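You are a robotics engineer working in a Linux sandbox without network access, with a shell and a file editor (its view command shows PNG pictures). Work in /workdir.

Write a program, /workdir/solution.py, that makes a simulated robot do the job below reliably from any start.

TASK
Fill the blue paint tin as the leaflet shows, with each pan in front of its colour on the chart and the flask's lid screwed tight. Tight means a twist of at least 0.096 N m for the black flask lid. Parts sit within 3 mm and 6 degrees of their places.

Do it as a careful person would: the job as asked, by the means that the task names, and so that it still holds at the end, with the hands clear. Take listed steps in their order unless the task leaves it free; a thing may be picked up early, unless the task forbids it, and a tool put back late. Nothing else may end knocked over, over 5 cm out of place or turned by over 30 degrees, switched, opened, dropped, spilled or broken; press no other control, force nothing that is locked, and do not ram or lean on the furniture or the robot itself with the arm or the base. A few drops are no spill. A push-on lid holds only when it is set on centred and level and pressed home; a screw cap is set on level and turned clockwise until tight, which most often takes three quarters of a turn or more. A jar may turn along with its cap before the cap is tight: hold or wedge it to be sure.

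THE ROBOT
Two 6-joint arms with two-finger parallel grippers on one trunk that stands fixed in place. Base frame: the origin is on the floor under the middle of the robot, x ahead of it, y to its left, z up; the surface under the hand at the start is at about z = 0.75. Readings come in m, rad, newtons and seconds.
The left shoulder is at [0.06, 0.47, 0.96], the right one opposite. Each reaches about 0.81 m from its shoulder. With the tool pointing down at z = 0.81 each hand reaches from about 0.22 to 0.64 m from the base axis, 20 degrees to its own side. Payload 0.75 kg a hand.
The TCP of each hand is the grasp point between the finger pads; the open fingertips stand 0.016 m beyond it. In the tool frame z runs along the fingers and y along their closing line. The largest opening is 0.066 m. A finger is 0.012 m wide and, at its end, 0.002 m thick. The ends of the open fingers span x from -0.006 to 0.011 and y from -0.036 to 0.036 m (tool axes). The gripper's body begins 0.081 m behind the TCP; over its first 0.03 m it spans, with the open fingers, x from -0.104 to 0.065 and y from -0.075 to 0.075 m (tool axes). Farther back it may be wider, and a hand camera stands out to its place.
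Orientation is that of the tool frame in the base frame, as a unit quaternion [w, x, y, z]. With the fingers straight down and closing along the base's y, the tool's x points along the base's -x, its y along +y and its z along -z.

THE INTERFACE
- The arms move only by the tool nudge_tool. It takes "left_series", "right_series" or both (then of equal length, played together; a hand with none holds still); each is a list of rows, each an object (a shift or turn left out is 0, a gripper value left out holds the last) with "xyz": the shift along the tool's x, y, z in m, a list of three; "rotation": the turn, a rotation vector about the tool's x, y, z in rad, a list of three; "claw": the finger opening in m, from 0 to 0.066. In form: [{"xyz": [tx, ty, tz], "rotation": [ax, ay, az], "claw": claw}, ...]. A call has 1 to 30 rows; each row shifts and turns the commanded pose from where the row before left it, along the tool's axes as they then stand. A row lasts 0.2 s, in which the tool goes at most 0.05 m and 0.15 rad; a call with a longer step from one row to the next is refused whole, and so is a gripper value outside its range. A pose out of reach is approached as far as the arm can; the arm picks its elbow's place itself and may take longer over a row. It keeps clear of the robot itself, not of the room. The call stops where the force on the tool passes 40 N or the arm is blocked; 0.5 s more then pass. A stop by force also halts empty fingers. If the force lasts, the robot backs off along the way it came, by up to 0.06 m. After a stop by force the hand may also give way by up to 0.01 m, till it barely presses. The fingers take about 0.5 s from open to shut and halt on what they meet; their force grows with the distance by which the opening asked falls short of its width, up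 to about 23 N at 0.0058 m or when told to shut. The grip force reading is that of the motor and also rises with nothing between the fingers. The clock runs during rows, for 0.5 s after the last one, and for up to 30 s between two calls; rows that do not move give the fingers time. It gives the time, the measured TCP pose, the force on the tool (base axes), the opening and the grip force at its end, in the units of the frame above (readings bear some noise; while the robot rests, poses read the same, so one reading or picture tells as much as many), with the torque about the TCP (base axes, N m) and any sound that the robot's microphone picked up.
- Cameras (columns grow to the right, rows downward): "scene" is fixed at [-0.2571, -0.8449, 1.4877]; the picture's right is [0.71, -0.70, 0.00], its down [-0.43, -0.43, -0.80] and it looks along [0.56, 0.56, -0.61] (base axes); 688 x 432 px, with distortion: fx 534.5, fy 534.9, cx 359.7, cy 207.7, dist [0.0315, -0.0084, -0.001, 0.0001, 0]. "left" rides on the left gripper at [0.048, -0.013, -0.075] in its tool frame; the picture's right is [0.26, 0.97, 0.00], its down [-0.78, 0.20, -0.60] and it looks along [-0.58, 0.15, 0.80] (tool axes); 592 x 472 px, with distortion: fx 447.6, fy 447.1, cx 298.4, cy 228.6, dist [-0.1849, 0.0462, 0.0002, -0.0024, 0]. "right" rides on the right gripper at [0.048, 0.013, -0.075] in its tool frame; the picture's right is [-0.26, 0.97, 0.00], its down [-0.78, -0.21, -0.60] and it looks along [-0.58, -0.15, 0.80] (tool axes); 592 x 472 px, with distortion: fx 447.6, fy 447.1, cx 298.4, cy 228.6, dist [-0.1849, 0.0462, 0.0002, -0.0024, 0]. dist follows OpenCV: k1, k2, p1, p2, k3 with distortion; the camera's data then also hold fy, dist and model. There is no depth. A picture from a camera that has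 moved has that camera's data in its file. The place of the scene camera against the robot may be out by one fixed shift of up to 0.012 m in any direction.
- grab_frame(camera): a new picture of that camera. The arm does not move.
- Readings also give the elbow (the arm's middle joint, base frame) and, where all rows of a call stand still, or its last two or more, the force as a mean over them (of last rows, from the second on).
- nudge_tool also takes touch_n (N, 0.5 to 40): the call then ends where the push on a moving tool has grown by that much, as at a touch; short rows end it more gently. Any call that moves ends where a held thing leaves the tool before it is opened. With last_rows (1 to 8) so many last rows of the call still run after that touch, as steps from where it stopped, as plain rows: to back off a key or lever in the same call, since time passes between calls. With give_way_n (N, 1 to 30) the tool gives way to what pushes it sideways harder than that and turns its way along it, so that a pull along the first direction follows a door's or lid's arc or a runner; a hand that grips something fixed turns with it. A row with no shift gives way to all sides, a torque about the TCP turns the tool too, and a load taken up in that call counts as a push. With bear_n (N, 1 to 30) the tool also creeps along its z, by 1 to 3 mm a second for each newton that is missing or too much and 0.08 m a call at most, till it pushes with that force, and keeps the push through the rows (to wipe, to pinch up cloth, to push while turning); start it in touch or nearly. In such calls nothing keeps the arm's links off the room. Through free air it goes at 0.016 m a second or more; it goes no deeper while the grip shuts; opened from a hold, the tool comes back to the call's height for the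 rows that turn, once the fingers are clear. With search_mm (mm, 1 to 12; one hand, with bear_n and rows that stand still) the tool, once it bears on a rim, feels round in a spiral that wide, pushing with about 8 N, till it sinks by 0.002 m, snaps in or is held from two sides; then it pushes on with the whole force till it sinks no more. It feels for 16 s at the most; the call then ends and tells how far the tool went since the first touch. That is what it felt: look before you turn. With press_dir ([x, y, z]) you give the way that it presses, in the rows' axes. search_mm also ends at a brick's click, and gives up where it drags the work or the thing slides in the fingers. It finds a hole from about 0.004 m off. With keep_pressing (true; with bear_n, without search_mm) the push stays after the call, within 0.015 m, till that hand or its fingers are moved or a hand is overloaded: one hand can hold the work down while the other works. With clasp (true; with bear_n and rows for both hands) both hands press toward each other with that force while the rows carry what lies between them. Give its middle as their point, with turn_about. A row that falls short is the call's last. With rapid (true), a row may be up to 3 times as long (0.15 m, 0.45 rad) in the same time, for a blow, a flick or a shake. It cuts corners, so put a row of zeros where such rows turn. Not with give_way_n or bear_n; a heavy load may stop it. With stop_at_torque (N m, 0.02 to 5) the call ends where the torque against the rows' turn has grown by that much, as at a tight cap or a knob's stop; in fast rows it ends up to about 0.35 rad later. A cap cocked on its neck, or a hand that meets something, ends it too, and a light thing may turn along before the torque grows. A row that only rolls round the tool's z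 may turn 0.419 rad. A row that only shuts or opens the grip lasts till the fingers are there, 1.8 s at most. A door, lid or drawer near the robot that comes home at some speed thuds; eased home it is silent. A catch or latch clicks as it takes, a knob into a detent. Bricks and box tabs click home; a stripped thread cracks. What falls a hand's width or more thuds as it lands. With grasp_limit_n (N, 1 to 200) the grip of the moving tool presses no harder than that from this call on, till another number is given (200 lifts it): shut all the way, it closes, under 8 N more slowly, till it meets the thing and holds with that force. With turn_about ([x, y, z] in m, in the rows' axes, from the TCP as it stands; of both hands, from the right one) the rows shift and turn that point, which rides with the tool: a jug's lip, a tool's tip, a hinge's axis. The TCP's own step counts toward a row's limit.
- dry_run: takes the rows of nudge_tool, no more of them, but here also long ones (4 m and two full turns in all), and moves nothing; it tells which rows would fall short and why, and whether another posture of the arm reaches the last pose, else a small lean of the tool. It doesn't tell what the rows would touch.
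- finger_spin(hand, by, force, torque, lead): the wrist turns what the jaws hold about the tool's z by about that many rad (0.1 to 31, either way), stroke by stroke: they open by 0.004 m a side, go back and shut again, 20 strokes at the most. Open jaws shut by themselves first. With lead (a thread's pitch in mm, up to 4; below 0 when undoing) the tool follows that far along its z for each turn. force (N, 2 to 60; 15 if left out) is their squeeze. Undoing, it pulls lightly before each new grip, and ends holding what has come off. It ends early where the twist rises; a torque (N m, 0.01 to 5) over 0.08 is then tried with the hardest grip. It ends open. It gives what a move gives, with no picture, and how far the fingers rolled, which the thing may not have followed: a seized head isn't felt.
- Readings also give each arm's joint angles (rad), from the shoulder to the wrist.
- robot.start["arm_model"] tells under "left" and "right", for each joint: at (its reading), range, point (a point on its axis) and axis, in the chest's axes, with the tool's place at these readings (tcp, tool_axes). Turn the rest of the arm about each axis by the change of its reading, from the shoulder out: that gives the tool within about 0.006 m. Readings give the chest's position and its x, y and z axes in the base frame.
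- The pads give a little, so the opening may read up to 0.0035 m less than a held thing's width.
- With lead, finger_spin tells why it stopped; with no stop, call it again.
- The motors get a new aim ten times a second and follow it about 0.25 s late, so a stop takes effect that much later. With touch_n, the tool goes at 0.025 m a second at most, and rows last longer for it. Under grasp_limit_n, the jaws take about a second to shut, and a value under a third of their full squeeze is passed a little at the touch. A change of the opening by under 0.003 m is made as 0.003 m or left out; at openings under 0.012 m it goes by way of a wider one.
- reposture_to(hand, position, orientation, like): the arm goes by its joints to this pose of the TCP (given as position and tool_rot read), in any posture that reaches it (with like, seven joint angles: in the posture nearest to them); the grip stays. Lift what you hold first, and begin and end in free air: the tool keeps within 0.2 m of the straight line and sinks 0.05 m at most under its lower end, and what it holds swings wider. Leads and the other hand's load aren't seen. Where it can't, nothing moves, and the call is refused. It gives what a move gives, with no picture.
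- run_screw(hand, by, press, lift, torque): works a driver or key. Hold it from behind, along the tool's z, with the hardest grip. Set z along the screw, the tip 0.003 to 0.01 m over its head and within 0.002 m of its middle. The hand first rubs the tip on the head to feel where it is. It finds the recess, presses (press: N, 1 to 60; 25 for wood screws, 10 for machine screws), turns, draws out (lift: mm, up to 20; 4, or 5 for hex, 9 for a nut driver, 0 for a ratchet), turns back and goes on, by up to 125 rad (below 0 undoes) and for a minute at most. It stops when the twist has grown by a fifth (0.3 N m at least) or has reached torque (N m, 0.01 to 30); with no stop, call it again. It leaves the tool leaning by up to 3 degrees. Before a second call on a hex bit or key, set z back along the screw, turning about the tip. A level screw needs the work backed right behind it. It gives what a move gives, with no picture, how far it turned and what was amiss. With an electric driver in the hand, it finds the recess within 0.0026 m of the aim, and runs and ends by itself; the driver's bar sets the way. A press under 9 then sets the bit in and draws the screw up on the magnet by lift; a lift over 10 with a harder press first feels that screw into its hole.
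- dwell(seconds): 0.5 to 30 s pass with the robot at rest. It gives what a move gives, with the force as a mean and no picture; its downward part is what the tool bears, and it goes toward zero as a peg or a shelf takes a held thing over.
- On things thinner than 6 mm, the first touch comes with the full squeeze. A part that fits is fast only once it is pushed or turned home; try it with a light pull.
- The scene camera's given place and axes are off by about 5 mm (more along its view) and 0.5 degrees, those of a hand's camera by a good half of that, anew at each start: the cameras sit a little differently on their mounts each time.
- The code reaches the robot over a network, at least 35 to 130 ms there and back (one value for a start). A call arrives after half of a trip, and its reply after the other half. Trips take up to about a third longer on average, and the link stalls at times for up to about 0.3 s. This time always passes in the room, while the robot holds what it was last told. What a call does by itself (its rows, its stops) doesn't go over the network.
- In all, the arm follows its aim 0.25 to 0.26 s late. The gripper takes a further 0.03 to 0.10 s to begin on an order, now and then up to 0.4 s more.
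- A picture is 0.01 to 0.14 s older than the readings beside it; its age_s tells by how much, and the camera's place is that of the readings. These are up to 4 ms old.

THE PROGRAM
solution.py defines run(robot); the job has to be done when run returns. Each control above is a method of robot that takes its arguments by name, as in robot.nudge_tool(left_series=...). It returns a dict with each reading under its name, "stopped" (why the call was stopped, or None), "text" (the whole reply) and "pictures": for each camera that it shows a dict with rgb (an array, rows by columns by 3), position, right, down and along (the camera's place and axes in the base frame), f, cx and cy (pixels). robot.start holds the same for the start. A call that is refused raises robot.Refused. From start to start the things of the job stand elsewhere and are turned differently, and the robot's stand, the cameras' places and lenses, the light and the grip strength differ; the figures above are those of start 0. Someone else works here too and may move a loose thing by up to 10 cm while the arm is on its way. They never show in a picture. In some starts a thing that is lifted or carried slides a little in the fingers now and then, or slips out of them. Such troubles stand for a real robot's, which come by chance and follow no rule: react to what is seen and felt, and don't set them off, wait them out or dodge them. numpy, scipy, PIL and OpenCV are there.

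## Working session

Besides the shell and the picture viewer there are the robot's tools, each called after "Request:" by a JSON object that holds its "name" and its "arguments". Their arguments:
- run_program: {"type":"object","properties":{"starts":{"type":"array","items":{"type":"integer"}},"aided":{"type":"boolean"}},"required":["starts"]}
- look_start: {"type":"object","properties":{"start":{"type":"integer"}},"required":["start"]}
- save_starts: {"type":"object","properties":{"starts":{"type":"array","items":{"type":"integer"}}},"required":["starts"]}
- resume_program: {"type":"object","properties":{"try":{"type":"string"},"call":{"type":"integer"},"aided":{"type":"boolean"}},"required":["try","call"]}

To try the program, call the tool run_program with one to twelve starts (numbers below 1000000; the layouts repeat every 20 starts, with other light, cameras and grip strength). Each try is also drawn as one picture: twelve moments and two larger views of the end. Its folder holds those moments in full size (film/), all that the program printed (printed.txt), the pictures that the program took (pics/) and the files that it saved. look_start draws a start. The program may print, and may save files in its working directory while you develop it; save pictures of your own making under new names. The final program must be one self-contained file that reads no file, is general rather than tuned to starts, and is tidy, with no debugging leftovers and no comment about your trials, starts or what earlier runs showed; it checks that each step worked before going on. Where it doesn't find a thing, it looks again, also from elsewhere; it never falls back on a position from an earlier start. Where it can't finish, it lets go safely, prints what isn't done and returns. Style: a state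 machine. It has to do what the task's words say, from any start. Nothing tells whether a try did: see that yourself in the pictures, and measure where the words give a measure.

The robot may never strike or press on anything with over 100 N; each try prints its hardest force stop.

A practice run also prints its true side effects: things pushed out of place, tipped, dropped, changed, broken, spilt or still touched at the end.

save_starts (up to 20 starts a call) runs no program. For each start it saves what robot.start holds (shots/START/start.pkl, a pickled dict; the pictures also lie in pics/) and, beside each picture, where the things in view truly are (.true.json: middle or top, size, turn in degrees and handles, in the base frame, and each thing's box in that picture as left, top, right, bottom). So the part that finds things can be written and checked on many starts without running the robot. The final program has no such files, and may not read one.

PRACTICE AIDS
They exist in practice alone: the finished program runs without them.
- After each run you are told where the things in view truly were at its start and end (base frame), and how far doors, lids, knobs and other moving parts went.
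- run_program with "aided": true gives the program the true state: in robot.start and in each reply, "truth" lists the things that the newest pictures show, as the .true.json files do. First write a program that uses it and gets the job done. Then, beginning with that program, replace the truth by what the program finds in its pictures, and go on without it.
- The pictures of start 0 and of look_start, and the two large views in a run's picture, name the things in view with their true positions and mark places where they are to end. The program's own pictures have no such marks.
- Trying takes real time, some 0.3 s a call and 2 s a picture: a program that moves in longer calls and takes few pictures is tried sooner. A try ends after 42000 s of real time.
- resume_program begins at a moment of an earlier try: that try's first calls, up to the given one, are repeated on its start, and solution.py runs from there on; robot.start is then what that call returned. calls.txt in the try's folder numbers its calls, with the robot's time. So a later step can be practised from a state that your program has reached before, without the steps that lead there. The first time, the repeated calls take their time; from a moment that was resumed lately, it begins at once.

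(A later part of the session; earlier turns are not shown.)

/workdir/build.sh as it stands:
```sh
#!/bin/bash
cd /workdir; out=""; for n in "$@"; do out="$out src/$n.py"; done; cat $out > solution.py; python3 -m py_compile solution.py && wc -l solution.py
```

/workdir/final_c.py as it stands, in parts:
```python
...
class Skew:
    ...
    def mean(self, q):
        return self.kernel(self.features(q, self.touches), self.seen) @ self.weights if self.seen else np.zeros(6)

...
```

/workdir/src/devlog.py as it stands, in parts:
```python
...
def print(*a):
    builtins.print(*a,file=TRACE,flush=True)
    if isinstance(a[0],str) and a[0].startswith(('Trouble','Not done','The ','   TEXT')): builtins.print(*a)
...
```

View /workdir/v/s81.png

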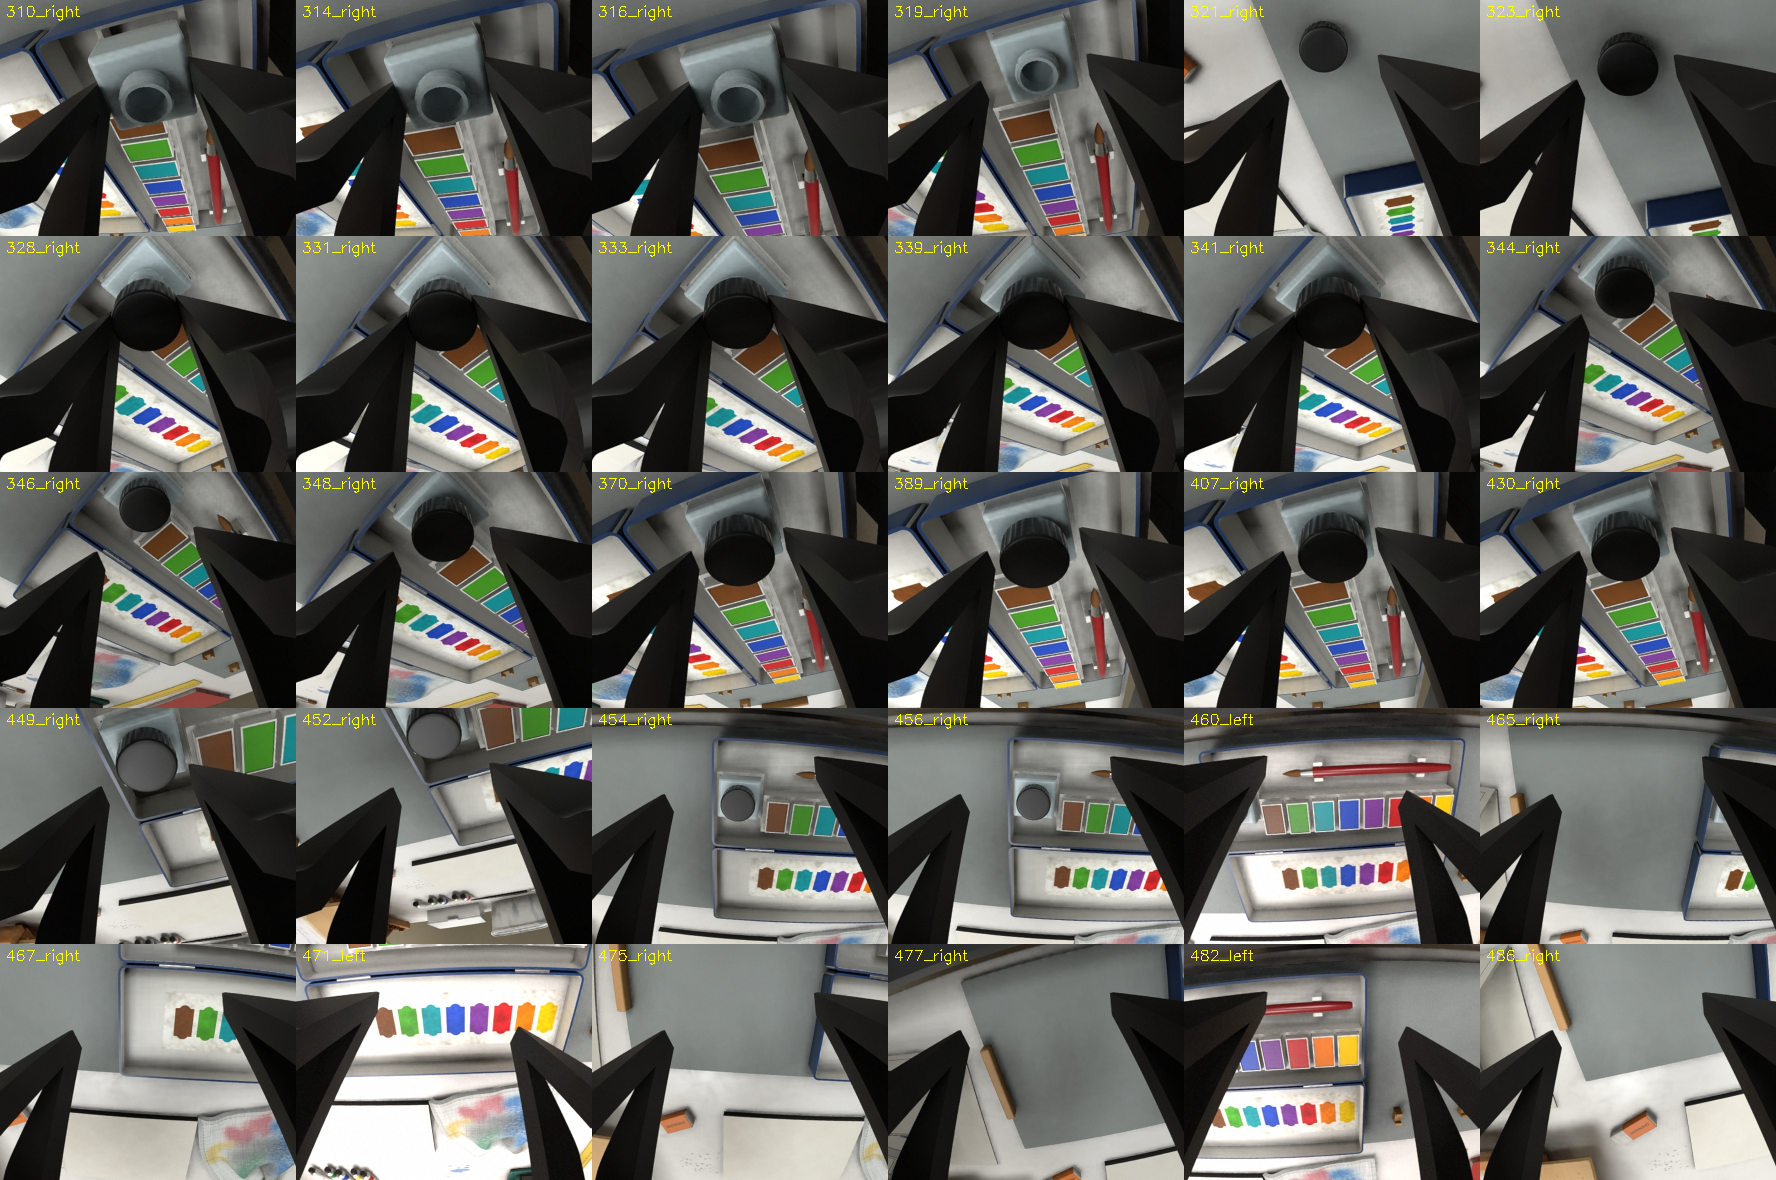

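View /workdir/v/s82b.png

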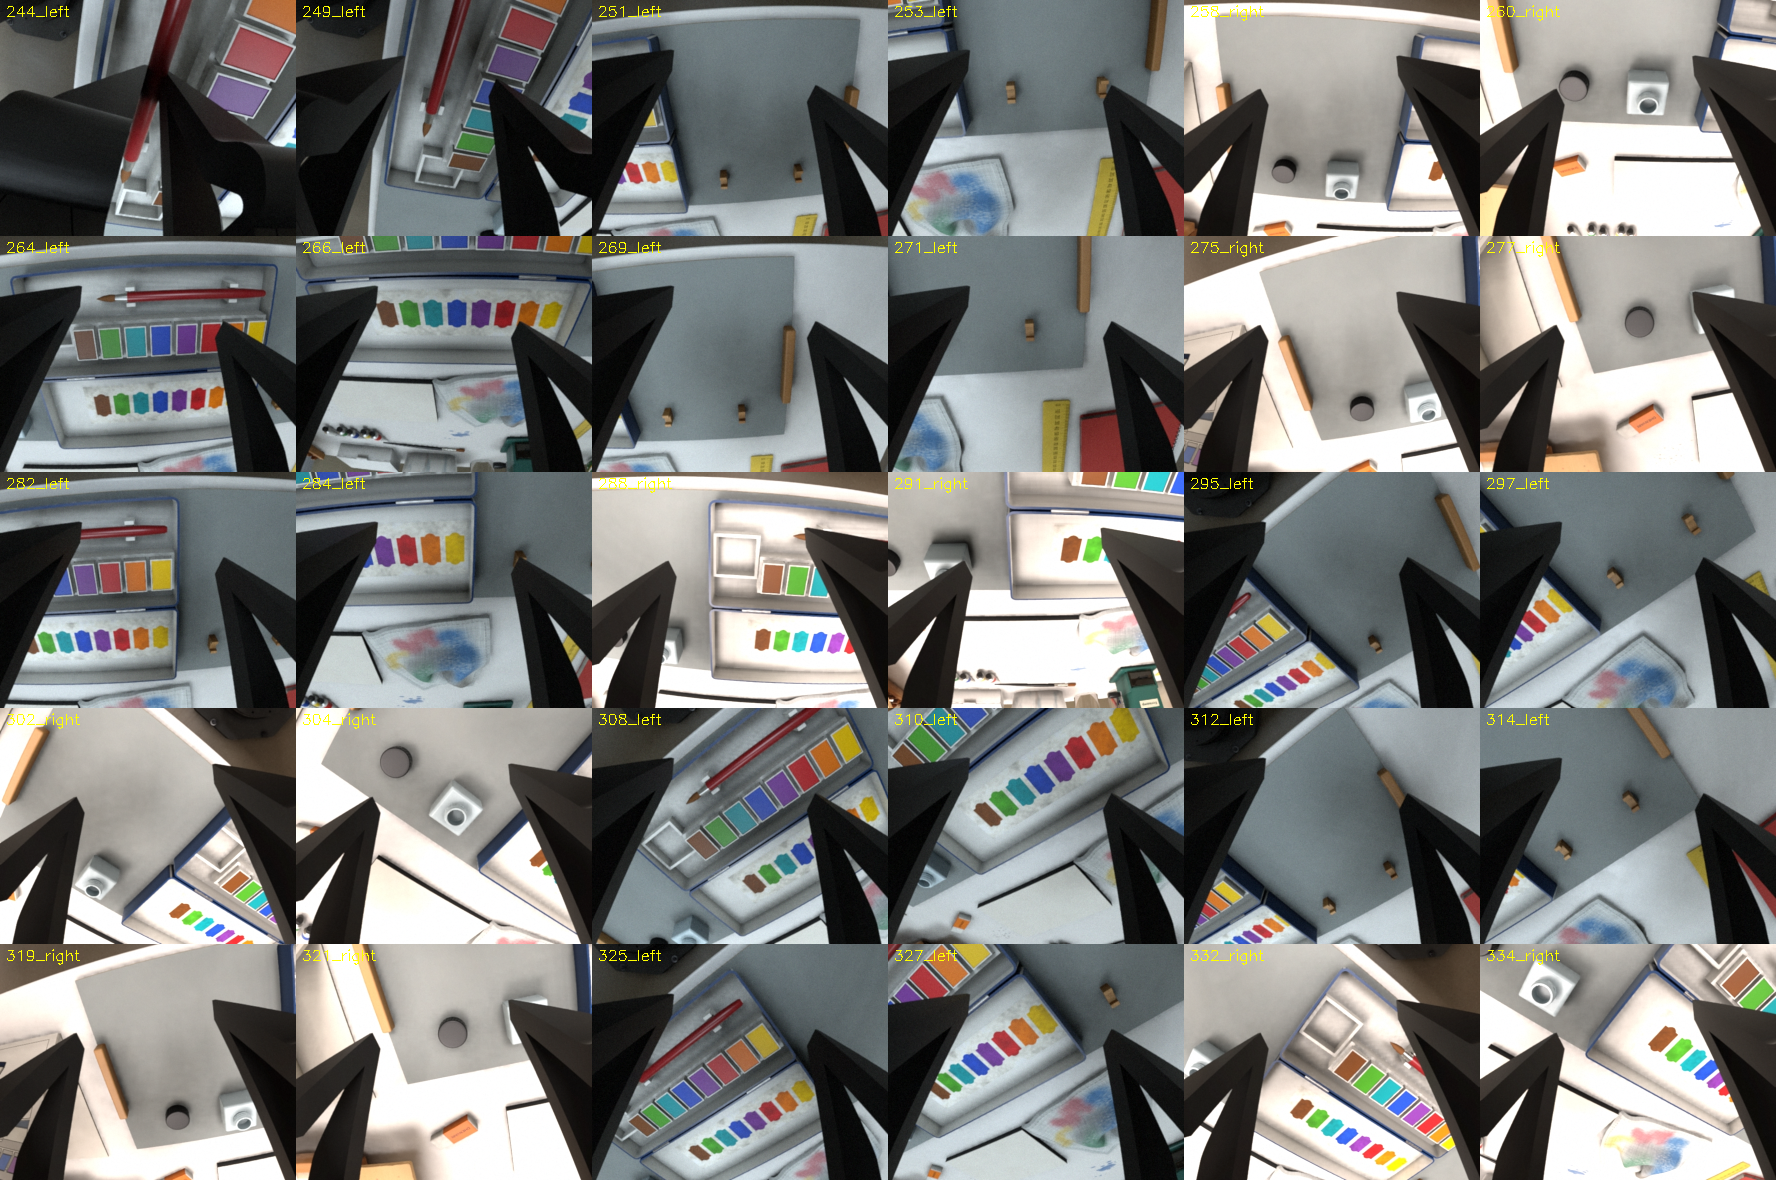

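Request:
{"name": "save_starts", "arguments": {"starts": [100,101,102,103,104,105,106,107,108,109,110,111,112,113,114,115,116,117,118,119]}}

```text
shots/100: start.pkl, pics/000_scene.true.json, pics/000_right.true.json, pics/000_left.true.json
shots/101: start.pkl, pics/000_scene.true.json, pics/000_right.true.json, pics/000_left.true.json
shots/102: start.pkl, pics/000_scene.true.json, pics/000_right.true.json, pics/000_left.true.json
shots/103: start.pkl, pics/000_scene.true.json, pics/000_right.true.json, pics/000_left.true.json
shots/104: start.pkl, pics/000_scene.true.json, pics/000_right.true.json, pics/000_left.true.json
shots/105: start.pkl, pics/000_scene.true.json, pics/000_right.true.json, pics/000_left.true.json
shots/106: start.pkl, pics/000_scene.true.json, pics/000_right.true.json, pics/000_left.true.json
shots/107: start.pkl, pics/000_scene.true.json, pics/000_right.true.json, pics/000_left.true.json
shots/108: start.pkl, pics/000_scene.true.json, pics/000_right.true.json, pics/000_left.true.json
shots/109: start.pkl, pics/000_scene.true.json, pics/000_right.true.json, pics/000_left.true.json
shots/110: start.pkl, pics/000_scene.true.json, pics/000_right.true.json, pics/000_left.true.json
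shots/111: start.pkl, pics/000_scene.true.json, pics/000_right.true.json, pics/000_left.true.json
shots/112: start.pkl, pics/000_scene.true.json, pics/000_right.true.json, pics/000_left.true.json
shots/113: start.pkl, pics/000_scene.true.json, pics/000_right.true.json, pics/000_left.true.json
shots/114: start.pkl, pics/000_scene.true.json, pics/000_right.true.json, pics/000_left.true.json
shots/115: start.pkl, pics/000_scene.true.json, pics/000_right.true.json, pics/000_left.true.json
shots/116: start.pkl, pics/000_scene.true.json, pics/000_right.true.json, pics/000_left.true.json
shots/117: start.pkl, pics/000_scene.true.json, pics/000_right.true.json, pics/000_left.true.json
shots/118: start.pkl, pics/000_scene.true.json, pics/000_right.true.json, pics/000_left.true.json
shots/119: start.pkl, pics/000_scene.true.json, pics/000_right.true.json, pics/000_left.true.json
```

```bash
cd /workdir; ls shots | wc -l; ls shots/100/pics; cat shots/100/pics/000_right.json; for d in runs/*; do [ -f $d/log.pkl ] && [ -d $d/pics ] && echo -n "$(basename $d):$(ls $d/pics | wc -l) "; done; df -h . | tail -1; nproc
```

```text
40
000_left.json
000_left.png
000_left.true.json
000_right.json
000_right.png
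000_right.true.json
000_scene.json
000_scene.png
000_scene.true.json
{"position": [0.2549, -0.1682, 1.1459], "right": [0.2513, 0.9677, -0.021], "down": [0.7851, -0.1911, 0.5892], "along": [0.5662, -0.1645, -0.8077], "f": 447.6, "cx": 298.4, "cy": 228.6, "fy": 447.1, "dist": [-0.1849, 0.0462, 0.0002, -0.0024, 0], "model": "radial", "age_s": 0.098}023_start22:1 034_start55:188 034_start57:158 042_start60:164 042_start61:204 042_start62:176 042_start63:160 042_start64:192 042_start65:202 042_start67:176 042_start68:204 042_start69:170 042_start70:164 042_start71:208 /dev/vda        252G  2.9G   79G   4% /
2
```

Request:
{"name": "save_starts", "arguments": {"starts": [120,121,122,123,124,125,126,127,128,129,130,131,132,133,134,135,136,137,138,139]}}

```text
shots/120: start.pkl, pics/000_scene.true.json, pics/000_right.true.json, pics/000_left.true.json
shots/121: start.pkl, pics/000_scene.true.json, pics/000_right.true.json, pics/000_left.true.json
shots/122: start.pkl, pics/000_scene.true.json, pics/000_right.true.json, pics/000_left.true.json
shots/123: start.pkl, pics/000_scene.true.json, pics/000_right.true.json, pics/000_left.true.json
shots/124: start.pkl, pics/000_scene.true.json, pics/000_right.true.json, pics/000_left.true.json
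shots/125: start.pkl, pics/000_scene.true.json, pics/000_right.true.json, pics/000_left.true.json
shots/126: start.pkl, pics/000_scene.true.json, pics/000_right.true.json, pics/000_left.true.json
shots/127: start.pkl, pics/000_scene.true.json, pics/000_right.true.json, pics/000_left.true.json
shots/128: start.pkl, pics/000_scene.true.json, pics/000_right.true.json, pics/000_left.true.json
shots/129: start.pkl, pics/000_scene.true.json, pics/000_right.true.json, pics/000_left.true.json
shots/130: start.pkl, pics/000_scene.true.json, pics/000_right.true.json, pics/000_left.true.json
shots/131: start.pkl, pics/000_scene.true.json, pics/000_right.true.json, pics/000_left.true.json
shots/132: start.pkl, pics/000_scene.true.json, pics/000_right.true.json, pics/000_left.true.json
shots/133: start.pkl, pics/000_scene.true.json, pics/000_right.true.json, pics/000_left.true.json
shots/134: start.pkl, pics/000_scene.true.json, pics/000_right.true.json, pics/000_left.true.json
shots/135: start.pkl, pics/000_scene.true.json, pics/000_right.true.json, pics/000_left.true.json
shots/136: start.pkl, pics/000_scene.true.json, pics/000_right.true.json, pics/000_left.true.json
shots/137: start.pkl, pics/000_scene.true.json, pics/000_right.true.json, pics/000_left.true.json
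shots/138: start.pkl, pics/000_scene.true.json, pics/000_right.true.json, pics/000_left.true.json
shots/139: start.pkl, pics/000_scene.true.json, pics/000_right.true.json, pics/000_left.true.json
```

Request:
{"name": "save_starts", "arguments": {"starts": [140,141,142,143,144,145,146,147,148,149,150,151,152,153,154,155,156,157,158,159]}}

```text
shots/140: start.pkl, pics/000_scene.true.json, pics/000_right.true.json, pics/000_left.true.json
shots/141: start.pkl, pics/000_scene.true.json, pics/000_right.true.json, pics/000_left.true.json
shots/142: start.pkl, pics/000_scene.true.json, pics/000_right.true.json, pics/000_left.true.json
shots/143: start.pkl, pics/000_scene.true.json, pics/000_right.true.json, pics/000_left.true.json
shots/144: start.pkl, pics/000_scene.true.json, pics/000_right.true.json, pics/000_left.true.json
shots/145: start.pkl, pics/000_scene.true.json, pics/000_right.true.json, pics/000_left.true.json
shots/146: start.pkl, pics/000_scene.true.json, pics/000_right.true.json, pics/000_left.true.json
shots/147: start.pkl, pics/000_scene.true.json, pics/000_right.true.json, pics/000_left.true.json
shots/148: start.pkl, pics/000_scene.true.json, pics/000_right.true.json, pics/000_left.true.json
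shots/149: start.pkl, pics/000_scene.true.json, pics/000_right.true.json, pics/000_left.true.json
shots/150: start.pkl, pics/000_scene.true.json, pics/000_right.true.json, pics/000_left.true.json
shots/151: start.pkl, pics/000_scene.true.json, pics/000_right.true.json, pics/000_left.true.json
shots/152: start.pkl, pics/000_scene.true.json, pics/000_right.true.json, pics/000_left.true.json
shots/153: start.pkl, pics/000_scene.true.json, pics/000_right.true.json, pics/000_left.true.json
shots/154: start.pkl, pics/000_scene.true.json, pics/000_right.true.json, pics/000_left.true.json
shots/155: start.pkl, pics/000_scene.true.json, pics/000_right.true.json, pics/000_left.true.json
shots/156: start.pkl, pics/000_scene.true.json, pics/000_right.true.json, pics/000_left.true.json
shots/157: start.pkl, pics/000_scene.true.json, pics/000_right.true.json, pics/000_left.true.json
shots/158: start.pkl, pics/000_scene.true.json, pics/000_right.true.json, pics/000_left.true.json
shots/159: start.pkl, pics/000_scene.true.json, pics/000_right.true.json, pics/000_left.true.json
```

Request:
{"name": "save_starts", "arguments": {"starts": [160,161,162,163,164,165,166,167,168,169,170,171,172,173,174,175,176,177,178,179]}}

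```text
shots/160: start.pkl, pics/000_scene.true.json, pics/000_right.true.json, pics/000_left.true.json
shots/161: start.pkl, pics/000_scene.true.json, pics/000_right.true.json, pics/000_left.true.json
shots/162: start.pkl, pics/000_scene.true.json, pics/000_right.true.json, pics/000_left.true.json
shots/163: start.pkl, pics/000_scene.true.json, pics/000_right.true.json, pics/000_left.true.json
shots/164: start.pkl, pics/000_scene.true.json, pics/000_right.true.json, pics/000_left.true.json
shots/165: start.pkl, pics/000_scene.true.json, pics/000_right.true.json, pics/000_left.true.json
shots/166: start.pkl, pics/000_scene.true.json, pics/000_right.true.json, pics/000_left.true.json
shots/167: start.pkl, pics/000_scene.true.json, pics/000_right.true.json, pics/000_left.true.json
shots/168: start.pkl, pics/000_scene.true.json, pics/000_right.true.json, pics/000_left.true.json
shots/169: start.pkl, pics/000_scene.true.json, pics/000_right.true.json, pics/000_left.true.json
shots/170: start.pkl, pics/000_scene.true.json, pics/000_right.true.json, pics/000_left.true.json
shots/171: start.pkl, pics/000_scene.true.json, pics/000_right.true.json, pics/000_left.true.json
shots/172: start.pkl, pics/000_scene.true.json, pics/000_right.true.json, pics/000_left.true.json
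shots/173: start.pkl, pics/000_scene.true.json, pics/000_right.true.json, pics/000_left.true.json
shots/174: start.pkl, pics/000_scene.true.json, pics/000_right.true.json, pics/000_left.true.json
shots/175: start.pkl, pics/000_scene.true.json, pics/000_right.true.json, pics/000_left.true.json
shots/176: start.pkl, pics/000_scene.true.json, pics/000_right.true.json, pics/000_left.true.json
shots/177: start.pkl, pics/000_scene.true.json, pics/000_right.true.json, pics/000_left.true.json
shots/178: start.pkl, pics/000_scene.true.json, pics/000_right.true.json, pics/000_left.true.json
shots/179: start.pkl, pics/000_scene.true.json, pics/000_right.true.json, pics/000_left.true.json
```

Request:
{"name": "save_starts", "arguments": {"starts": [180,181,182,183,184,185,186,187,188,189,190,191,192,193,194,195,196,197,198,199]}}

```text
shots/180: start.pkl, pics/000_scene.true.json, pics/000_right.true.json, pics/000_left.true.json
shots/181: start.pkl, pics/000_scene.true.json, pics/000_right.true.json, pics/000_left.true.json
shots/182: start.pkl, pics/000_scene.true.json, pics/000_right.true.json, pics/000_left.true.json
shots/183: start.pkl, pics/000_scene.true.json, pics/000_right.true.json, pics/000_left.true.json
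shots/184: start.pkl, pics/000_scene.true.json, pics/000_right.true.json, pics/000_left.true.json
shots/185: start.pkl, pics/000_scene.true.json, pics/000_right.true.json, pics/000_left.true.json
shots/186: start.pkl, pics/000_scene.true.json, pics/000_right.true.json, pics/000_left.true.json
shots/187: start.pkl, pics/000_scene.true.json, pics/000_right.true.json, pics/000_left.true.json
shots/188: start.pkl, pics/000_scene.true.json, pics/000_right.true.json, pics/000_left.true.json
shots/189: start.pkl, pics/000_scene.true.json, pics/000_right.true.json, pics/000_left.true.json
shots/190: start.pkl, pics/000_scene.true.json, pics/000_right.true.json, pics/000_left.true.json
shots/191: start.pkl, pics/000_scene.true.json, pics/000_right.true.json, pics/000_left.true.json
shots/192: start.pkl, pics/000_scene.true.json, pics/000_right.true.json, pics/000_left.true.json
shots/193: start.pkl, pics/000_scene.true.json, pics/000_right.true.json, pics/000_left.true.json
shots/194: start.pkl, pics/000_scene.true.json, pics/000_right.true.json, pics/000_left.true.json
shots/195: start.pkl, pics/000_scene.true.json, pics/000_right.true.json, pics/000_left.true.json
start 196: the simulator could not run this start; take another
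shots/197: start.pkl, pics/000_scene.true.json, pics/000_right.true.json, pics/000_left.true.json
shots/198: start.pkl, pics/000_scene.true.json, pics/000_right.true.json, pics/000_left.true.json
shots/199: start.pkl, pics/000_scene.true.json, pics/000_right.true.json, pics/000_left.true.json
```

Request:
{"name": "save_starts", "arguments": {"starts": [200,201,202,203,204,205,206,207,208,209,210,211,212,213,214,215,216,217,218,219]}}

```text
shots/200: start.pkl, pics/000_scene.true.json, pics/000_right.true.json, pics/000_left.true.json
shots/201: start.pkl, pics/000_scene.true.json, pics/000_right.true.json, pics/000_left.true.json
shots/202: start.pkl, pics/000_scene.true.json, pics/000_right.true.json, pics/000_left.true.json
shots/203: start.pkl, pics/000_scene.true.json, pics/000_right.true.json, pics/000_left.true.json
shots/204: start.pkl, pics/000_scene.true.json, pics/000_right.true.json, pics/000_left.true.json
shots/205: start.pkl, pics/000_scene.true.json, pics/000_right.true.json, pics/000_left.true.json
shots/206: start.pkl, pics/000_scene.true.json, pics/000_right.true.json, pics/000_left.true.json
shots/207: start.pkl, pics/000_scene.true.json, pics/000_right.true.json, pics/000_left.true.json
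shots/208: start.pkl, pics/000_scene.true.json, pics/000_right.true.json, pics/000_left.true.json
shots/209: start.pkl, pics/000_scene.true.json, pics/000_right.true.json, pics/000_left.true.json
shots/210: start.pkl, pics/000_scene.true.json, pics/000_right.true.json, pics/000_left.true.json
shots/211: start.pkl, pics/000_scene.true.json, pics/000_right.true.json, pics/000_left.true.json
shots/212: start.pkl, pics/000_scene.true.json, pics/000_right.true.json, pics/000_left.true.json
shots/213: start.pkl, pics/000_scene.true.json, pics/000_right.true.json, pics/000_left.true.json
shots/214: start.pkl, pics/000_scene.true.json, pics/000_right.true.json, pics/000_left.true.json
shots/215: start.pkl, pics/000_scene.true.json, pics/000_right.true.json, pics/000_left.true.json
shots/216: start.pkl, pics/000_scene.true.json, pics/000_right.true.json, pics/000_left.true.json
shots/217: start.pkl, pics/000_scene.true.json, pics/000_right.true.json, pics/000_left.true.json
shots/218: start.pkl, pics/000_scene.true.json, pics/000_right.true.json, pics/000_left.true.json
shots/219: start.pkl, pics/000_scene.true.json, pics/000_right.true.json, pics/000_left.true.json
```

Request:
{"name": "save_starts", "arguments": {"starts": [220,221,222,223,224,225,226,227,228,229,230,231,232,233,234,235,236,237,238,239]}}

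```text
shots/220: start.pkl, pics/000_scene.true.json, pics/000_right.true.json, pics/000_left.true.json
shots/221: start.pkl, pics/000_scene.true.json, pics/000_right.true.json, pics/000_left.true.json
shots/222: start.pkl, pics/000_scene.true.json, pics/000_right.true.json, pics/000_left.true.json
shots/223: start.pkl, pics/000_scene.true.json, pics/000_right.true.json, pics/000_left.true.json
shots/224: start.pkl, pics/000_scene.true.json, pics/000_right.true.json, pics/000_left.true.json
shots/225: start.pkl, pics/000_scene.true.json, pics/000_right.true.json, pics/000_left.true.json
shots/226: start.pkl, pics/000_scene.true.json, pics/000_right.true.json, pics/000_left.true.json
shots/227: start.pkl, pics/000_scene.true.json, pics/000_right.true.json, pics/000_left.true.json
shots/228: start.pkl, pics/000_scene.true.json, pics/000_right.true.json, pics/000_left.true.json
shots/229: start.pkl, pics/000_scene.true.json, pics/000_right.true.json, pics/000_left.true.json
shots/230: start.pkl, pics/000_scene.true.json, pics/000_right.true.json, pics/000_left.true.json
shots/231: start.pkl, pics/000_scene.true.json, pics/000_right.true.json, pics/000_left.true.json
shots/232: start.pkl, pics/000_scene.true.json, pics/000_right.true.json, pics/000_left.true.json
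shots/233: start.pkl, pics/000_scene.true.json, pics/000_right.true.json, pics/000_left.true.json
shots/234: start.pkl, pics/000_scene.true.json, pics/000_right.true.json, pics/000_left.true.json
shots/235: start.pkl, pics/000_scene.true.json, pics/000_right.true.json, pics/000_left.true.json
shots/236: start.pkl, pics/000_scene.true.json, pics/000_right.true.json, pics/000_left.true.json
shots/237: start.pkl, pics/000_scene.true.json, pics/000_right.true.json, pics/000_left.true.json
shots/238: start.pkl, pics/000_scene.true.json, pics/000_right.true.json, pics/000_left.true.json
start 239: the simulator could not run this start; take another
```

Request:
{"name": "save_starts", "arguments": {"starts": [240,241,242,243,244,245,246,247,248,249,250,251,252,253,254,255,256,257,258,259]}}

```text
shots/240: start.pkl, pics/000_scene.true.json, pics/000_right.true.json, pics/000_left.true.json
shots/241: start.pkl, pics/000_scene.true.json, pics/000_right.true.json, pics/000_left.true.json
shots/242: start.pkl, pics/000_scene.true.json, pics/000_right.true.json, pics/000_left.true.json
shots/243: start.pkl, pics/000_scene.true.json, pics/000_right.true.json, pics/000_left.true.json
shots/244: start.pkl, pics/000_scene.true.json, pics/000_right.true.json, pics/000_left.true.json
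shots/245: start.pkl, pics/000_scene.true.json, pics/000_right.true.json, pics/000_left.true.json
shots/246: start.pkl, pics/000_scene.true.json, pics/000_right.true.json, pics/000_left.true.json
shots/247: start.pkl, pics/000_scene.true.json, pics/000_right.true.json, pics/000_left.true.json
shots/248: start.pkl, pics/000_scene.true.json, pics/000_right.true.json, pics/000_left.true.json
shots/249: start.pkl, pics/000_scene.true.json, pics/000_right.true.json, pics/000_left.true.json
shots/250: start.pkl, pics/000_scene.true.json, pics/000_right.true.json, pics/000_left.true.json
shots/251: start.pkl, pics/000_scene.true.json, pics/000_right.true.json, pics/000_left.true.json
shots/252: start.pkl, pics/000_scene.true.json, pics/000_right.true.json, pics/000_left.true.json
shots/253: start.pkl, pics/000_scene.true.json, pics/000_right.true.json, pics/000_left.true.json
shots/254: start.pkl, pics/000_scene.true.json, pics/000_right.true.json, pics/000_left.true.json
shots/255: start.pkl, pics/000_scene.true.json, pics/000_right.true.json, pics/000_left.true.json
start 256: the simulator could not run this start; take another
shots/257: start.pkl, pics/000_scene.true.json, pics/000_right.true.json, pics/000_left.true.json
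shots/258: start.pkl, pics/000_scene.true.json, pics/000_right.true.json, pics/000_left.true.json
start 259: the simulator could not run this start; take another
```

Request:
{"name": "save_starts", "arguments": {"starts": [260,261,262,263,264,265,266,267,268,269,270,271,272,273,274,275,276,277,278,279]}}

```text
shots/260: start.pkl, pics/000_scene.true.json, pics/000_right.true.json, pics/000_left.true.json
shots/261: start.pkl, pics/000_scene.true.json, pics/000_right.true.json, pics/000_left.true.json
shots/262: start.pkl, pics/000_scene.true.json, pics/000_right.true.json, pics/000_left.true.json
shots/263: start.pkl, pics/000_scene.true.json, pics/000_right.true.json, pics/000_left.true.json
shots/264: start.pkl, pics/000_scene.true.json, pics/000_right.true.json, pics/000_left.true.json
shots/265: start.pkl, pics/000_scene.true.json, pics/000_right.true.json, pics/000_left.true.json
shots/266: start.pkl, pics/000_scene.true.json, pics/000_right.true.json, pics/000_left.true.json
shots/267: start.pkl, pics/000_scene.true.json, pics/000_right.true.json, pics/000_left.true.json
shots/268: start.pkl, pics/000_scene.true.json, pics/000_right.true.json, pics/000_left.true.json
shots/269: start.pkl, pics/000_scene.true.json, pics/000_right.true.json, pics/000_left.true.json
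shots/270: start.pkl, pics/000_scene.true.json, pics/000_right.true.json, pics/000_left.true.json
shots/271: start.pkl, pics/000_scene.true.json, pics/000_right.true.json, pics/000_left.true.json
shots/272: start.pkl, pics/000_scene.true.json, pics/000_right.true.json, pics/000_left.true.json
shots/273: start.pkl, pics/000_scene.true.json, pics/000_right.true.json, pics/000_left.true.json
shots/274: start.pkl, pics/000_scene.true.json, pics/000_right.true.json, pics/000_left.true.json
shots/275: start.pkl, pics/000_scene.true.json, pics/000_right.true.json, pics/000_left.true.json
shots/276: start.pkl, pics/000_scene.true.json, pics/000_right.true.json, pics/000_left.true.json
shots/277: start.pkl, pics/000_scene.true.json, pics/000_right.true.json, pics/000_left.true.json
shots/278: start.pkl, pics/000_scene.true.json, pics/000_right.true.json, pics/000_left.true.json
shots/279: start.pkl, pics/000_scene.true.json, pics/000_right.true.json, pics/000_left.true.json
```

Request:
{"name": "save_starts", "arguments": {"starts": [280,281,282,283,284,285,286,287,288,289,290,291,292,293,294,295,296,297,298,299]}}

```text
shots/280: start.pkl, pics/000_scene.true.json, pics/000_right.true.json, pics/000_left.true.json
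shots/281: start.pkl, pics/000_scene.true.json, pics/000_right.true.json, pics/000_left.true.json
shots/282: start.pkl, pics/000_scene.true.json, pics/000_right.true.json, pics/000_left.true.json
shots/283: start.pkl, pics/000_scene.true.json, pics/000_right.true.json, pics/000_left.true.json
shots/284: start.pkl, pics/000_scene.true.json, pics/000_right.true.json, pics/000_left.true.json
shots/285: start.pkl, pics/000_scene.true.json, pics/000_right.true.json, pics/000_left.true.json
shots/286: start.pkl, pics/000_scene.true.json, pics/000_right.true.json, pics/000_left.true.json
shots/287: start.pkl, pics/000_scene.true.json, pics/000_right.true.json, pics/000_left.true.json
shots/288: start.pkl, pics/000_scene.true.json, pics/000_right.true.json, pics/000_left.true.json
shots/289: start.pkl, pics/000_scene.true.json, pics/000_right.true.json, pics/000_left.true.json
shots/290: start.pkl, pics/000_scene.true.json, pics/000_right.true.json, pics/000_left.true.json
shots/291: start.pkl, pics/000_scene.true.json, pics/000_right.true.json, pics/000_left.true.json
shots/292: start.pkl, pics/000_scene.true.json, pics/000_right.true.json, pics/000_left.true.json
shots/293: start.pkl, pics/000_scene.true.json, pics/000_right.true.json, pics/000_left.true.json
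shots/294: start.pkl, pics/000_scene.true.json, pics/000_right.true.json, pics/000_left.true.json
shots/295: start.pkl, pics/000_scene.true.json, pics/000_right.true.json, pics/000_left.true.json
shots/296: start.pkl, pics/000_scene.true.json, pics/000_right.true.json, pics/000_left.true.json
shots/297: start.pkl, pics/000_scene.true.json, pics/000_right.true.json, pics/000_left.true.json
shots/298: start.pkl, pics/000_scene.true.json, pics/000_right.true.json, pics/000_left.true.json
shots/299: start.pkl, pics/000_scene.true.json, pics/000_right.true.json, pics/000_left.true.json
```

```bash
cd /workdir && cat > expo.py <<'E'
import glob, cv2, numpy as np, re
rows=[]
for d in sorted(glob.glob('shots/*'))+sorted(glob.glob('runs/04[23]_*')):
    for h in ('left','right'):
        im=cv2.imread(f'{d}/pics/000_{h}.png')
        if im is None: continue
        f=im[...,::-1].astype(np.float32); g=cv2.GaussianBlur(f,(0,0),1)
        hi,lo=g.max(2),g.min(2)
        plain=(hi-lo<0.3*hi)&(hi>=np.percentile(hi,60))
        white=np.percentile(g[plain],80,axis=0) if plain.sum() else np.zeros(3)
        clip=(hi>250).mean()
        un=plain&(hi<245)
        cast=np.median(g[un,0]/g[un,2]) if un.sum() else 0
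        green=np.median(2*g[un,1]/(g[un,0]+g[un,2])) if un.sum() else 0
        noise=np.median(np.abs(f-g)[(hi<240)&(hi>60)])
        L=f.mean(2); sharp=np.percentile(np.abs(np.diff(L,axis=1)),99.7)/np.percentile(np.abs(L[:,6:]-L[:,:-6]),99)
        rows.append((int(re.findall(r'\d+',d)[-1]),h,white.mean(),clip,cast,green,noise,sharp))
A=np.array([r[2:] for r in rows])
np.set_printoptions(precision=2,suppress=True)
print(np.percentile(A,[0,2,10,50,90,98,100],axis=0))
for k,name in enumerate('white clip cast green noise sharp'.split()):
    o=np.argsort(A[:,k])
    print(name,'low',[(rows[i][0],rows[i][1][0],round(float(A[i,k]),2)) for i in o[:7]],'\n   high',[(rows[i][0],rows[i][1][0],round(float(A[i,k]),2)) for i in o[::-1][:9]])
print([ (r[0],r[1],np.round(r[2:],2)) for r in rows if r[0] in (81,82)])
o=np.argsort(-A[:,1]); print([(rows[i][0],round(float(A[i,1]),2),round(float(A[i,2]),2)) for i in o[:60] if rows[i][1]=='right'])
E
python3 expo.py
```

```text
[[125.93   0.     0.91   0.96   0.46   0.35]
 [139.64   0.     0.95   0.98   0.53   0.37]
 [155.19   0.     0.99   0.99   0.6    0.39]
 [174.13   0.     1.08   1.     0.9    0.49]
 [200.66   0.     1.16   1.01   1.44   0.6 ]
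 [220.25   0.01   1.21   1.02   1.59   0.66]
 [254.7    0.3    1.41   1.04   1.86   0.73]]
white low [(254, 'r', 125.93), (283, 'l', 128.32), (188, 'r', 133.89), (221, 'r', 134.78), (63, 'l', 134.88), (283, 'r', 136.0), (170, 'l', 138.06)] 
   high [(82, 'r', 254.7), (250, 'r', 254.62), (81, 'l', 254.16), (224, 'l', 251.39), (263, 'l', 250.59), (225, 'r', 230.23), (281, 'l', 227.39), (133, 'r', 223.4), (81, 'r', 222.84)]
clip low [(242, 'r', 0.0), (249, 'r', 0.0), (249, 'l', 0.0), (248, 'r', 0.0), (248, 'l', 0.0), (247, 'r', 0.0), (247, 'l', 0.0)] 
   high [(82, 'r', 0.3), (250, 'r', 0.3), (81, 'l', 0.23), (263, 'l', 0.15), (224, 'l', 0.09), (281, 'l', 0.04), (225, 'r', 0.02), (209, 'l', 0.01), (225, 'l', 0.01)]
cast low [(203, 'l', 0.91), (278, 'l', 0.92), (82, 'l', 0.93), (171, 'r', 0.93), (209, 'l', 0.94), (203, 'r', 0.94), (215, 'r', 0.95)] 
   high [(68, 'l', 1.41), (124, 'l', 1.29), (151, 'l', 1.27), (61, 'r', 1.26), (293, 'r', 1.25), (115, 'r', 1.23), (288, 'l', 1.23), (122, 'r', 1.22), (187, 'r', 1.22)]
green low [(151, 'l', 0.96), (209, 'l', 0.97), (68, 'l', 0.97), (3, 'r', 0.98), (246, 'l', 0.98), (166, 'l', 0.98), (137, 'r', 0.98)] 
   high [(193, 'l', 1.04), (165, 'l', 1.03), (202, 'r', 1.03), (202, 'l', 1.03), (272, 'l', 1.03), (143, 'l', 1.03), (284, 'r', 1.03), (64, 'l', 1.03), (274, 'l', 1.03)]
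noise low [(159, 'r', 0.46), (132, 'r', 0.47), (19, 'r', 0.48), (69, 'r', 0.5), (17, 'r', 0.51), (10, 'r', 0.51), (269, 'r', 0.51)] 
   high [(292, 'l', 1.86), (264, 'r', 1.72), (124, 'l', 1.67), (290, 'r', 1.65), (151, 'l', 1.64), (129, 'l', 1.63), (70, 'l', 1.61), (82, 'l', 1.59), (218, 'r', 1.59)]
sharp low [(119, 'r', 0.35), (198, 'l', 0.35), (15, 'l', 0.36), (245, 'r', 0.36), (233, 'r', 0.36), (65, 'r', 0.36), (225, 'r', 0.36)] 
   high [(284, 'r', 0.73), (273, 'r', 0.72), (187, 'l', 0.71), (110, 'r', 0.7), (233, 'l', 0.69), (240, 'l', 0.69), (237, 'r', 0.68), (220, 'r', 0.67), (234, 'l', 0.67)]
[(81, 'left', array([254.16,   0.23,   1.07,   1.  ,   1.59,   0.47])), (81, 'right', array([222.84,   0.  ,   1.04,   1.01,   0.77,   0.49])), (82, 'left', array([218.24,   0.  ,   0.93,   1.02,   1.59,   0.41])), (82, 'right', array([254.7 ,   0.3 ,   1.13,   1.  ,   1.05,   0.4 ]))]
[(82, 0.3, 1.13), (250, 0.3, 1.1), (225, 0.02, 1.14), (133, 0.0, 1.09), (230, 0.0, 1.08), (115, 0.0, 1.23), (81, 0.0, 1.04), (11, 0.0, 1.03), (280, 0.0, 0.96), (65, 0.0, 0.99), (264, 0.0, 1.14), (67, 0.0, 1.17), (68, 0.0, 1.15), (69, 0.0, 1.06), (70, 0.0, 1.07), (62, 0.0, 1.14), (63, 0.0, 1.06), (64, 0.0, 1.04), (8, 0.0, 1.15), (9, 0.0, 1.09), (60, 0.0, 1.11), (61, 0.0, 1.26), (4, 0.0, 1.2), (5, 0.0, 1.09), (6, 0.0, 1.14), (7, 0.0, 1.02), (110, 0.0, 1.16)]
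```

```bash
cd /workdir && ./build.sh kin vis model arm find plan job devlog
```

```text
1778 solution.py
```

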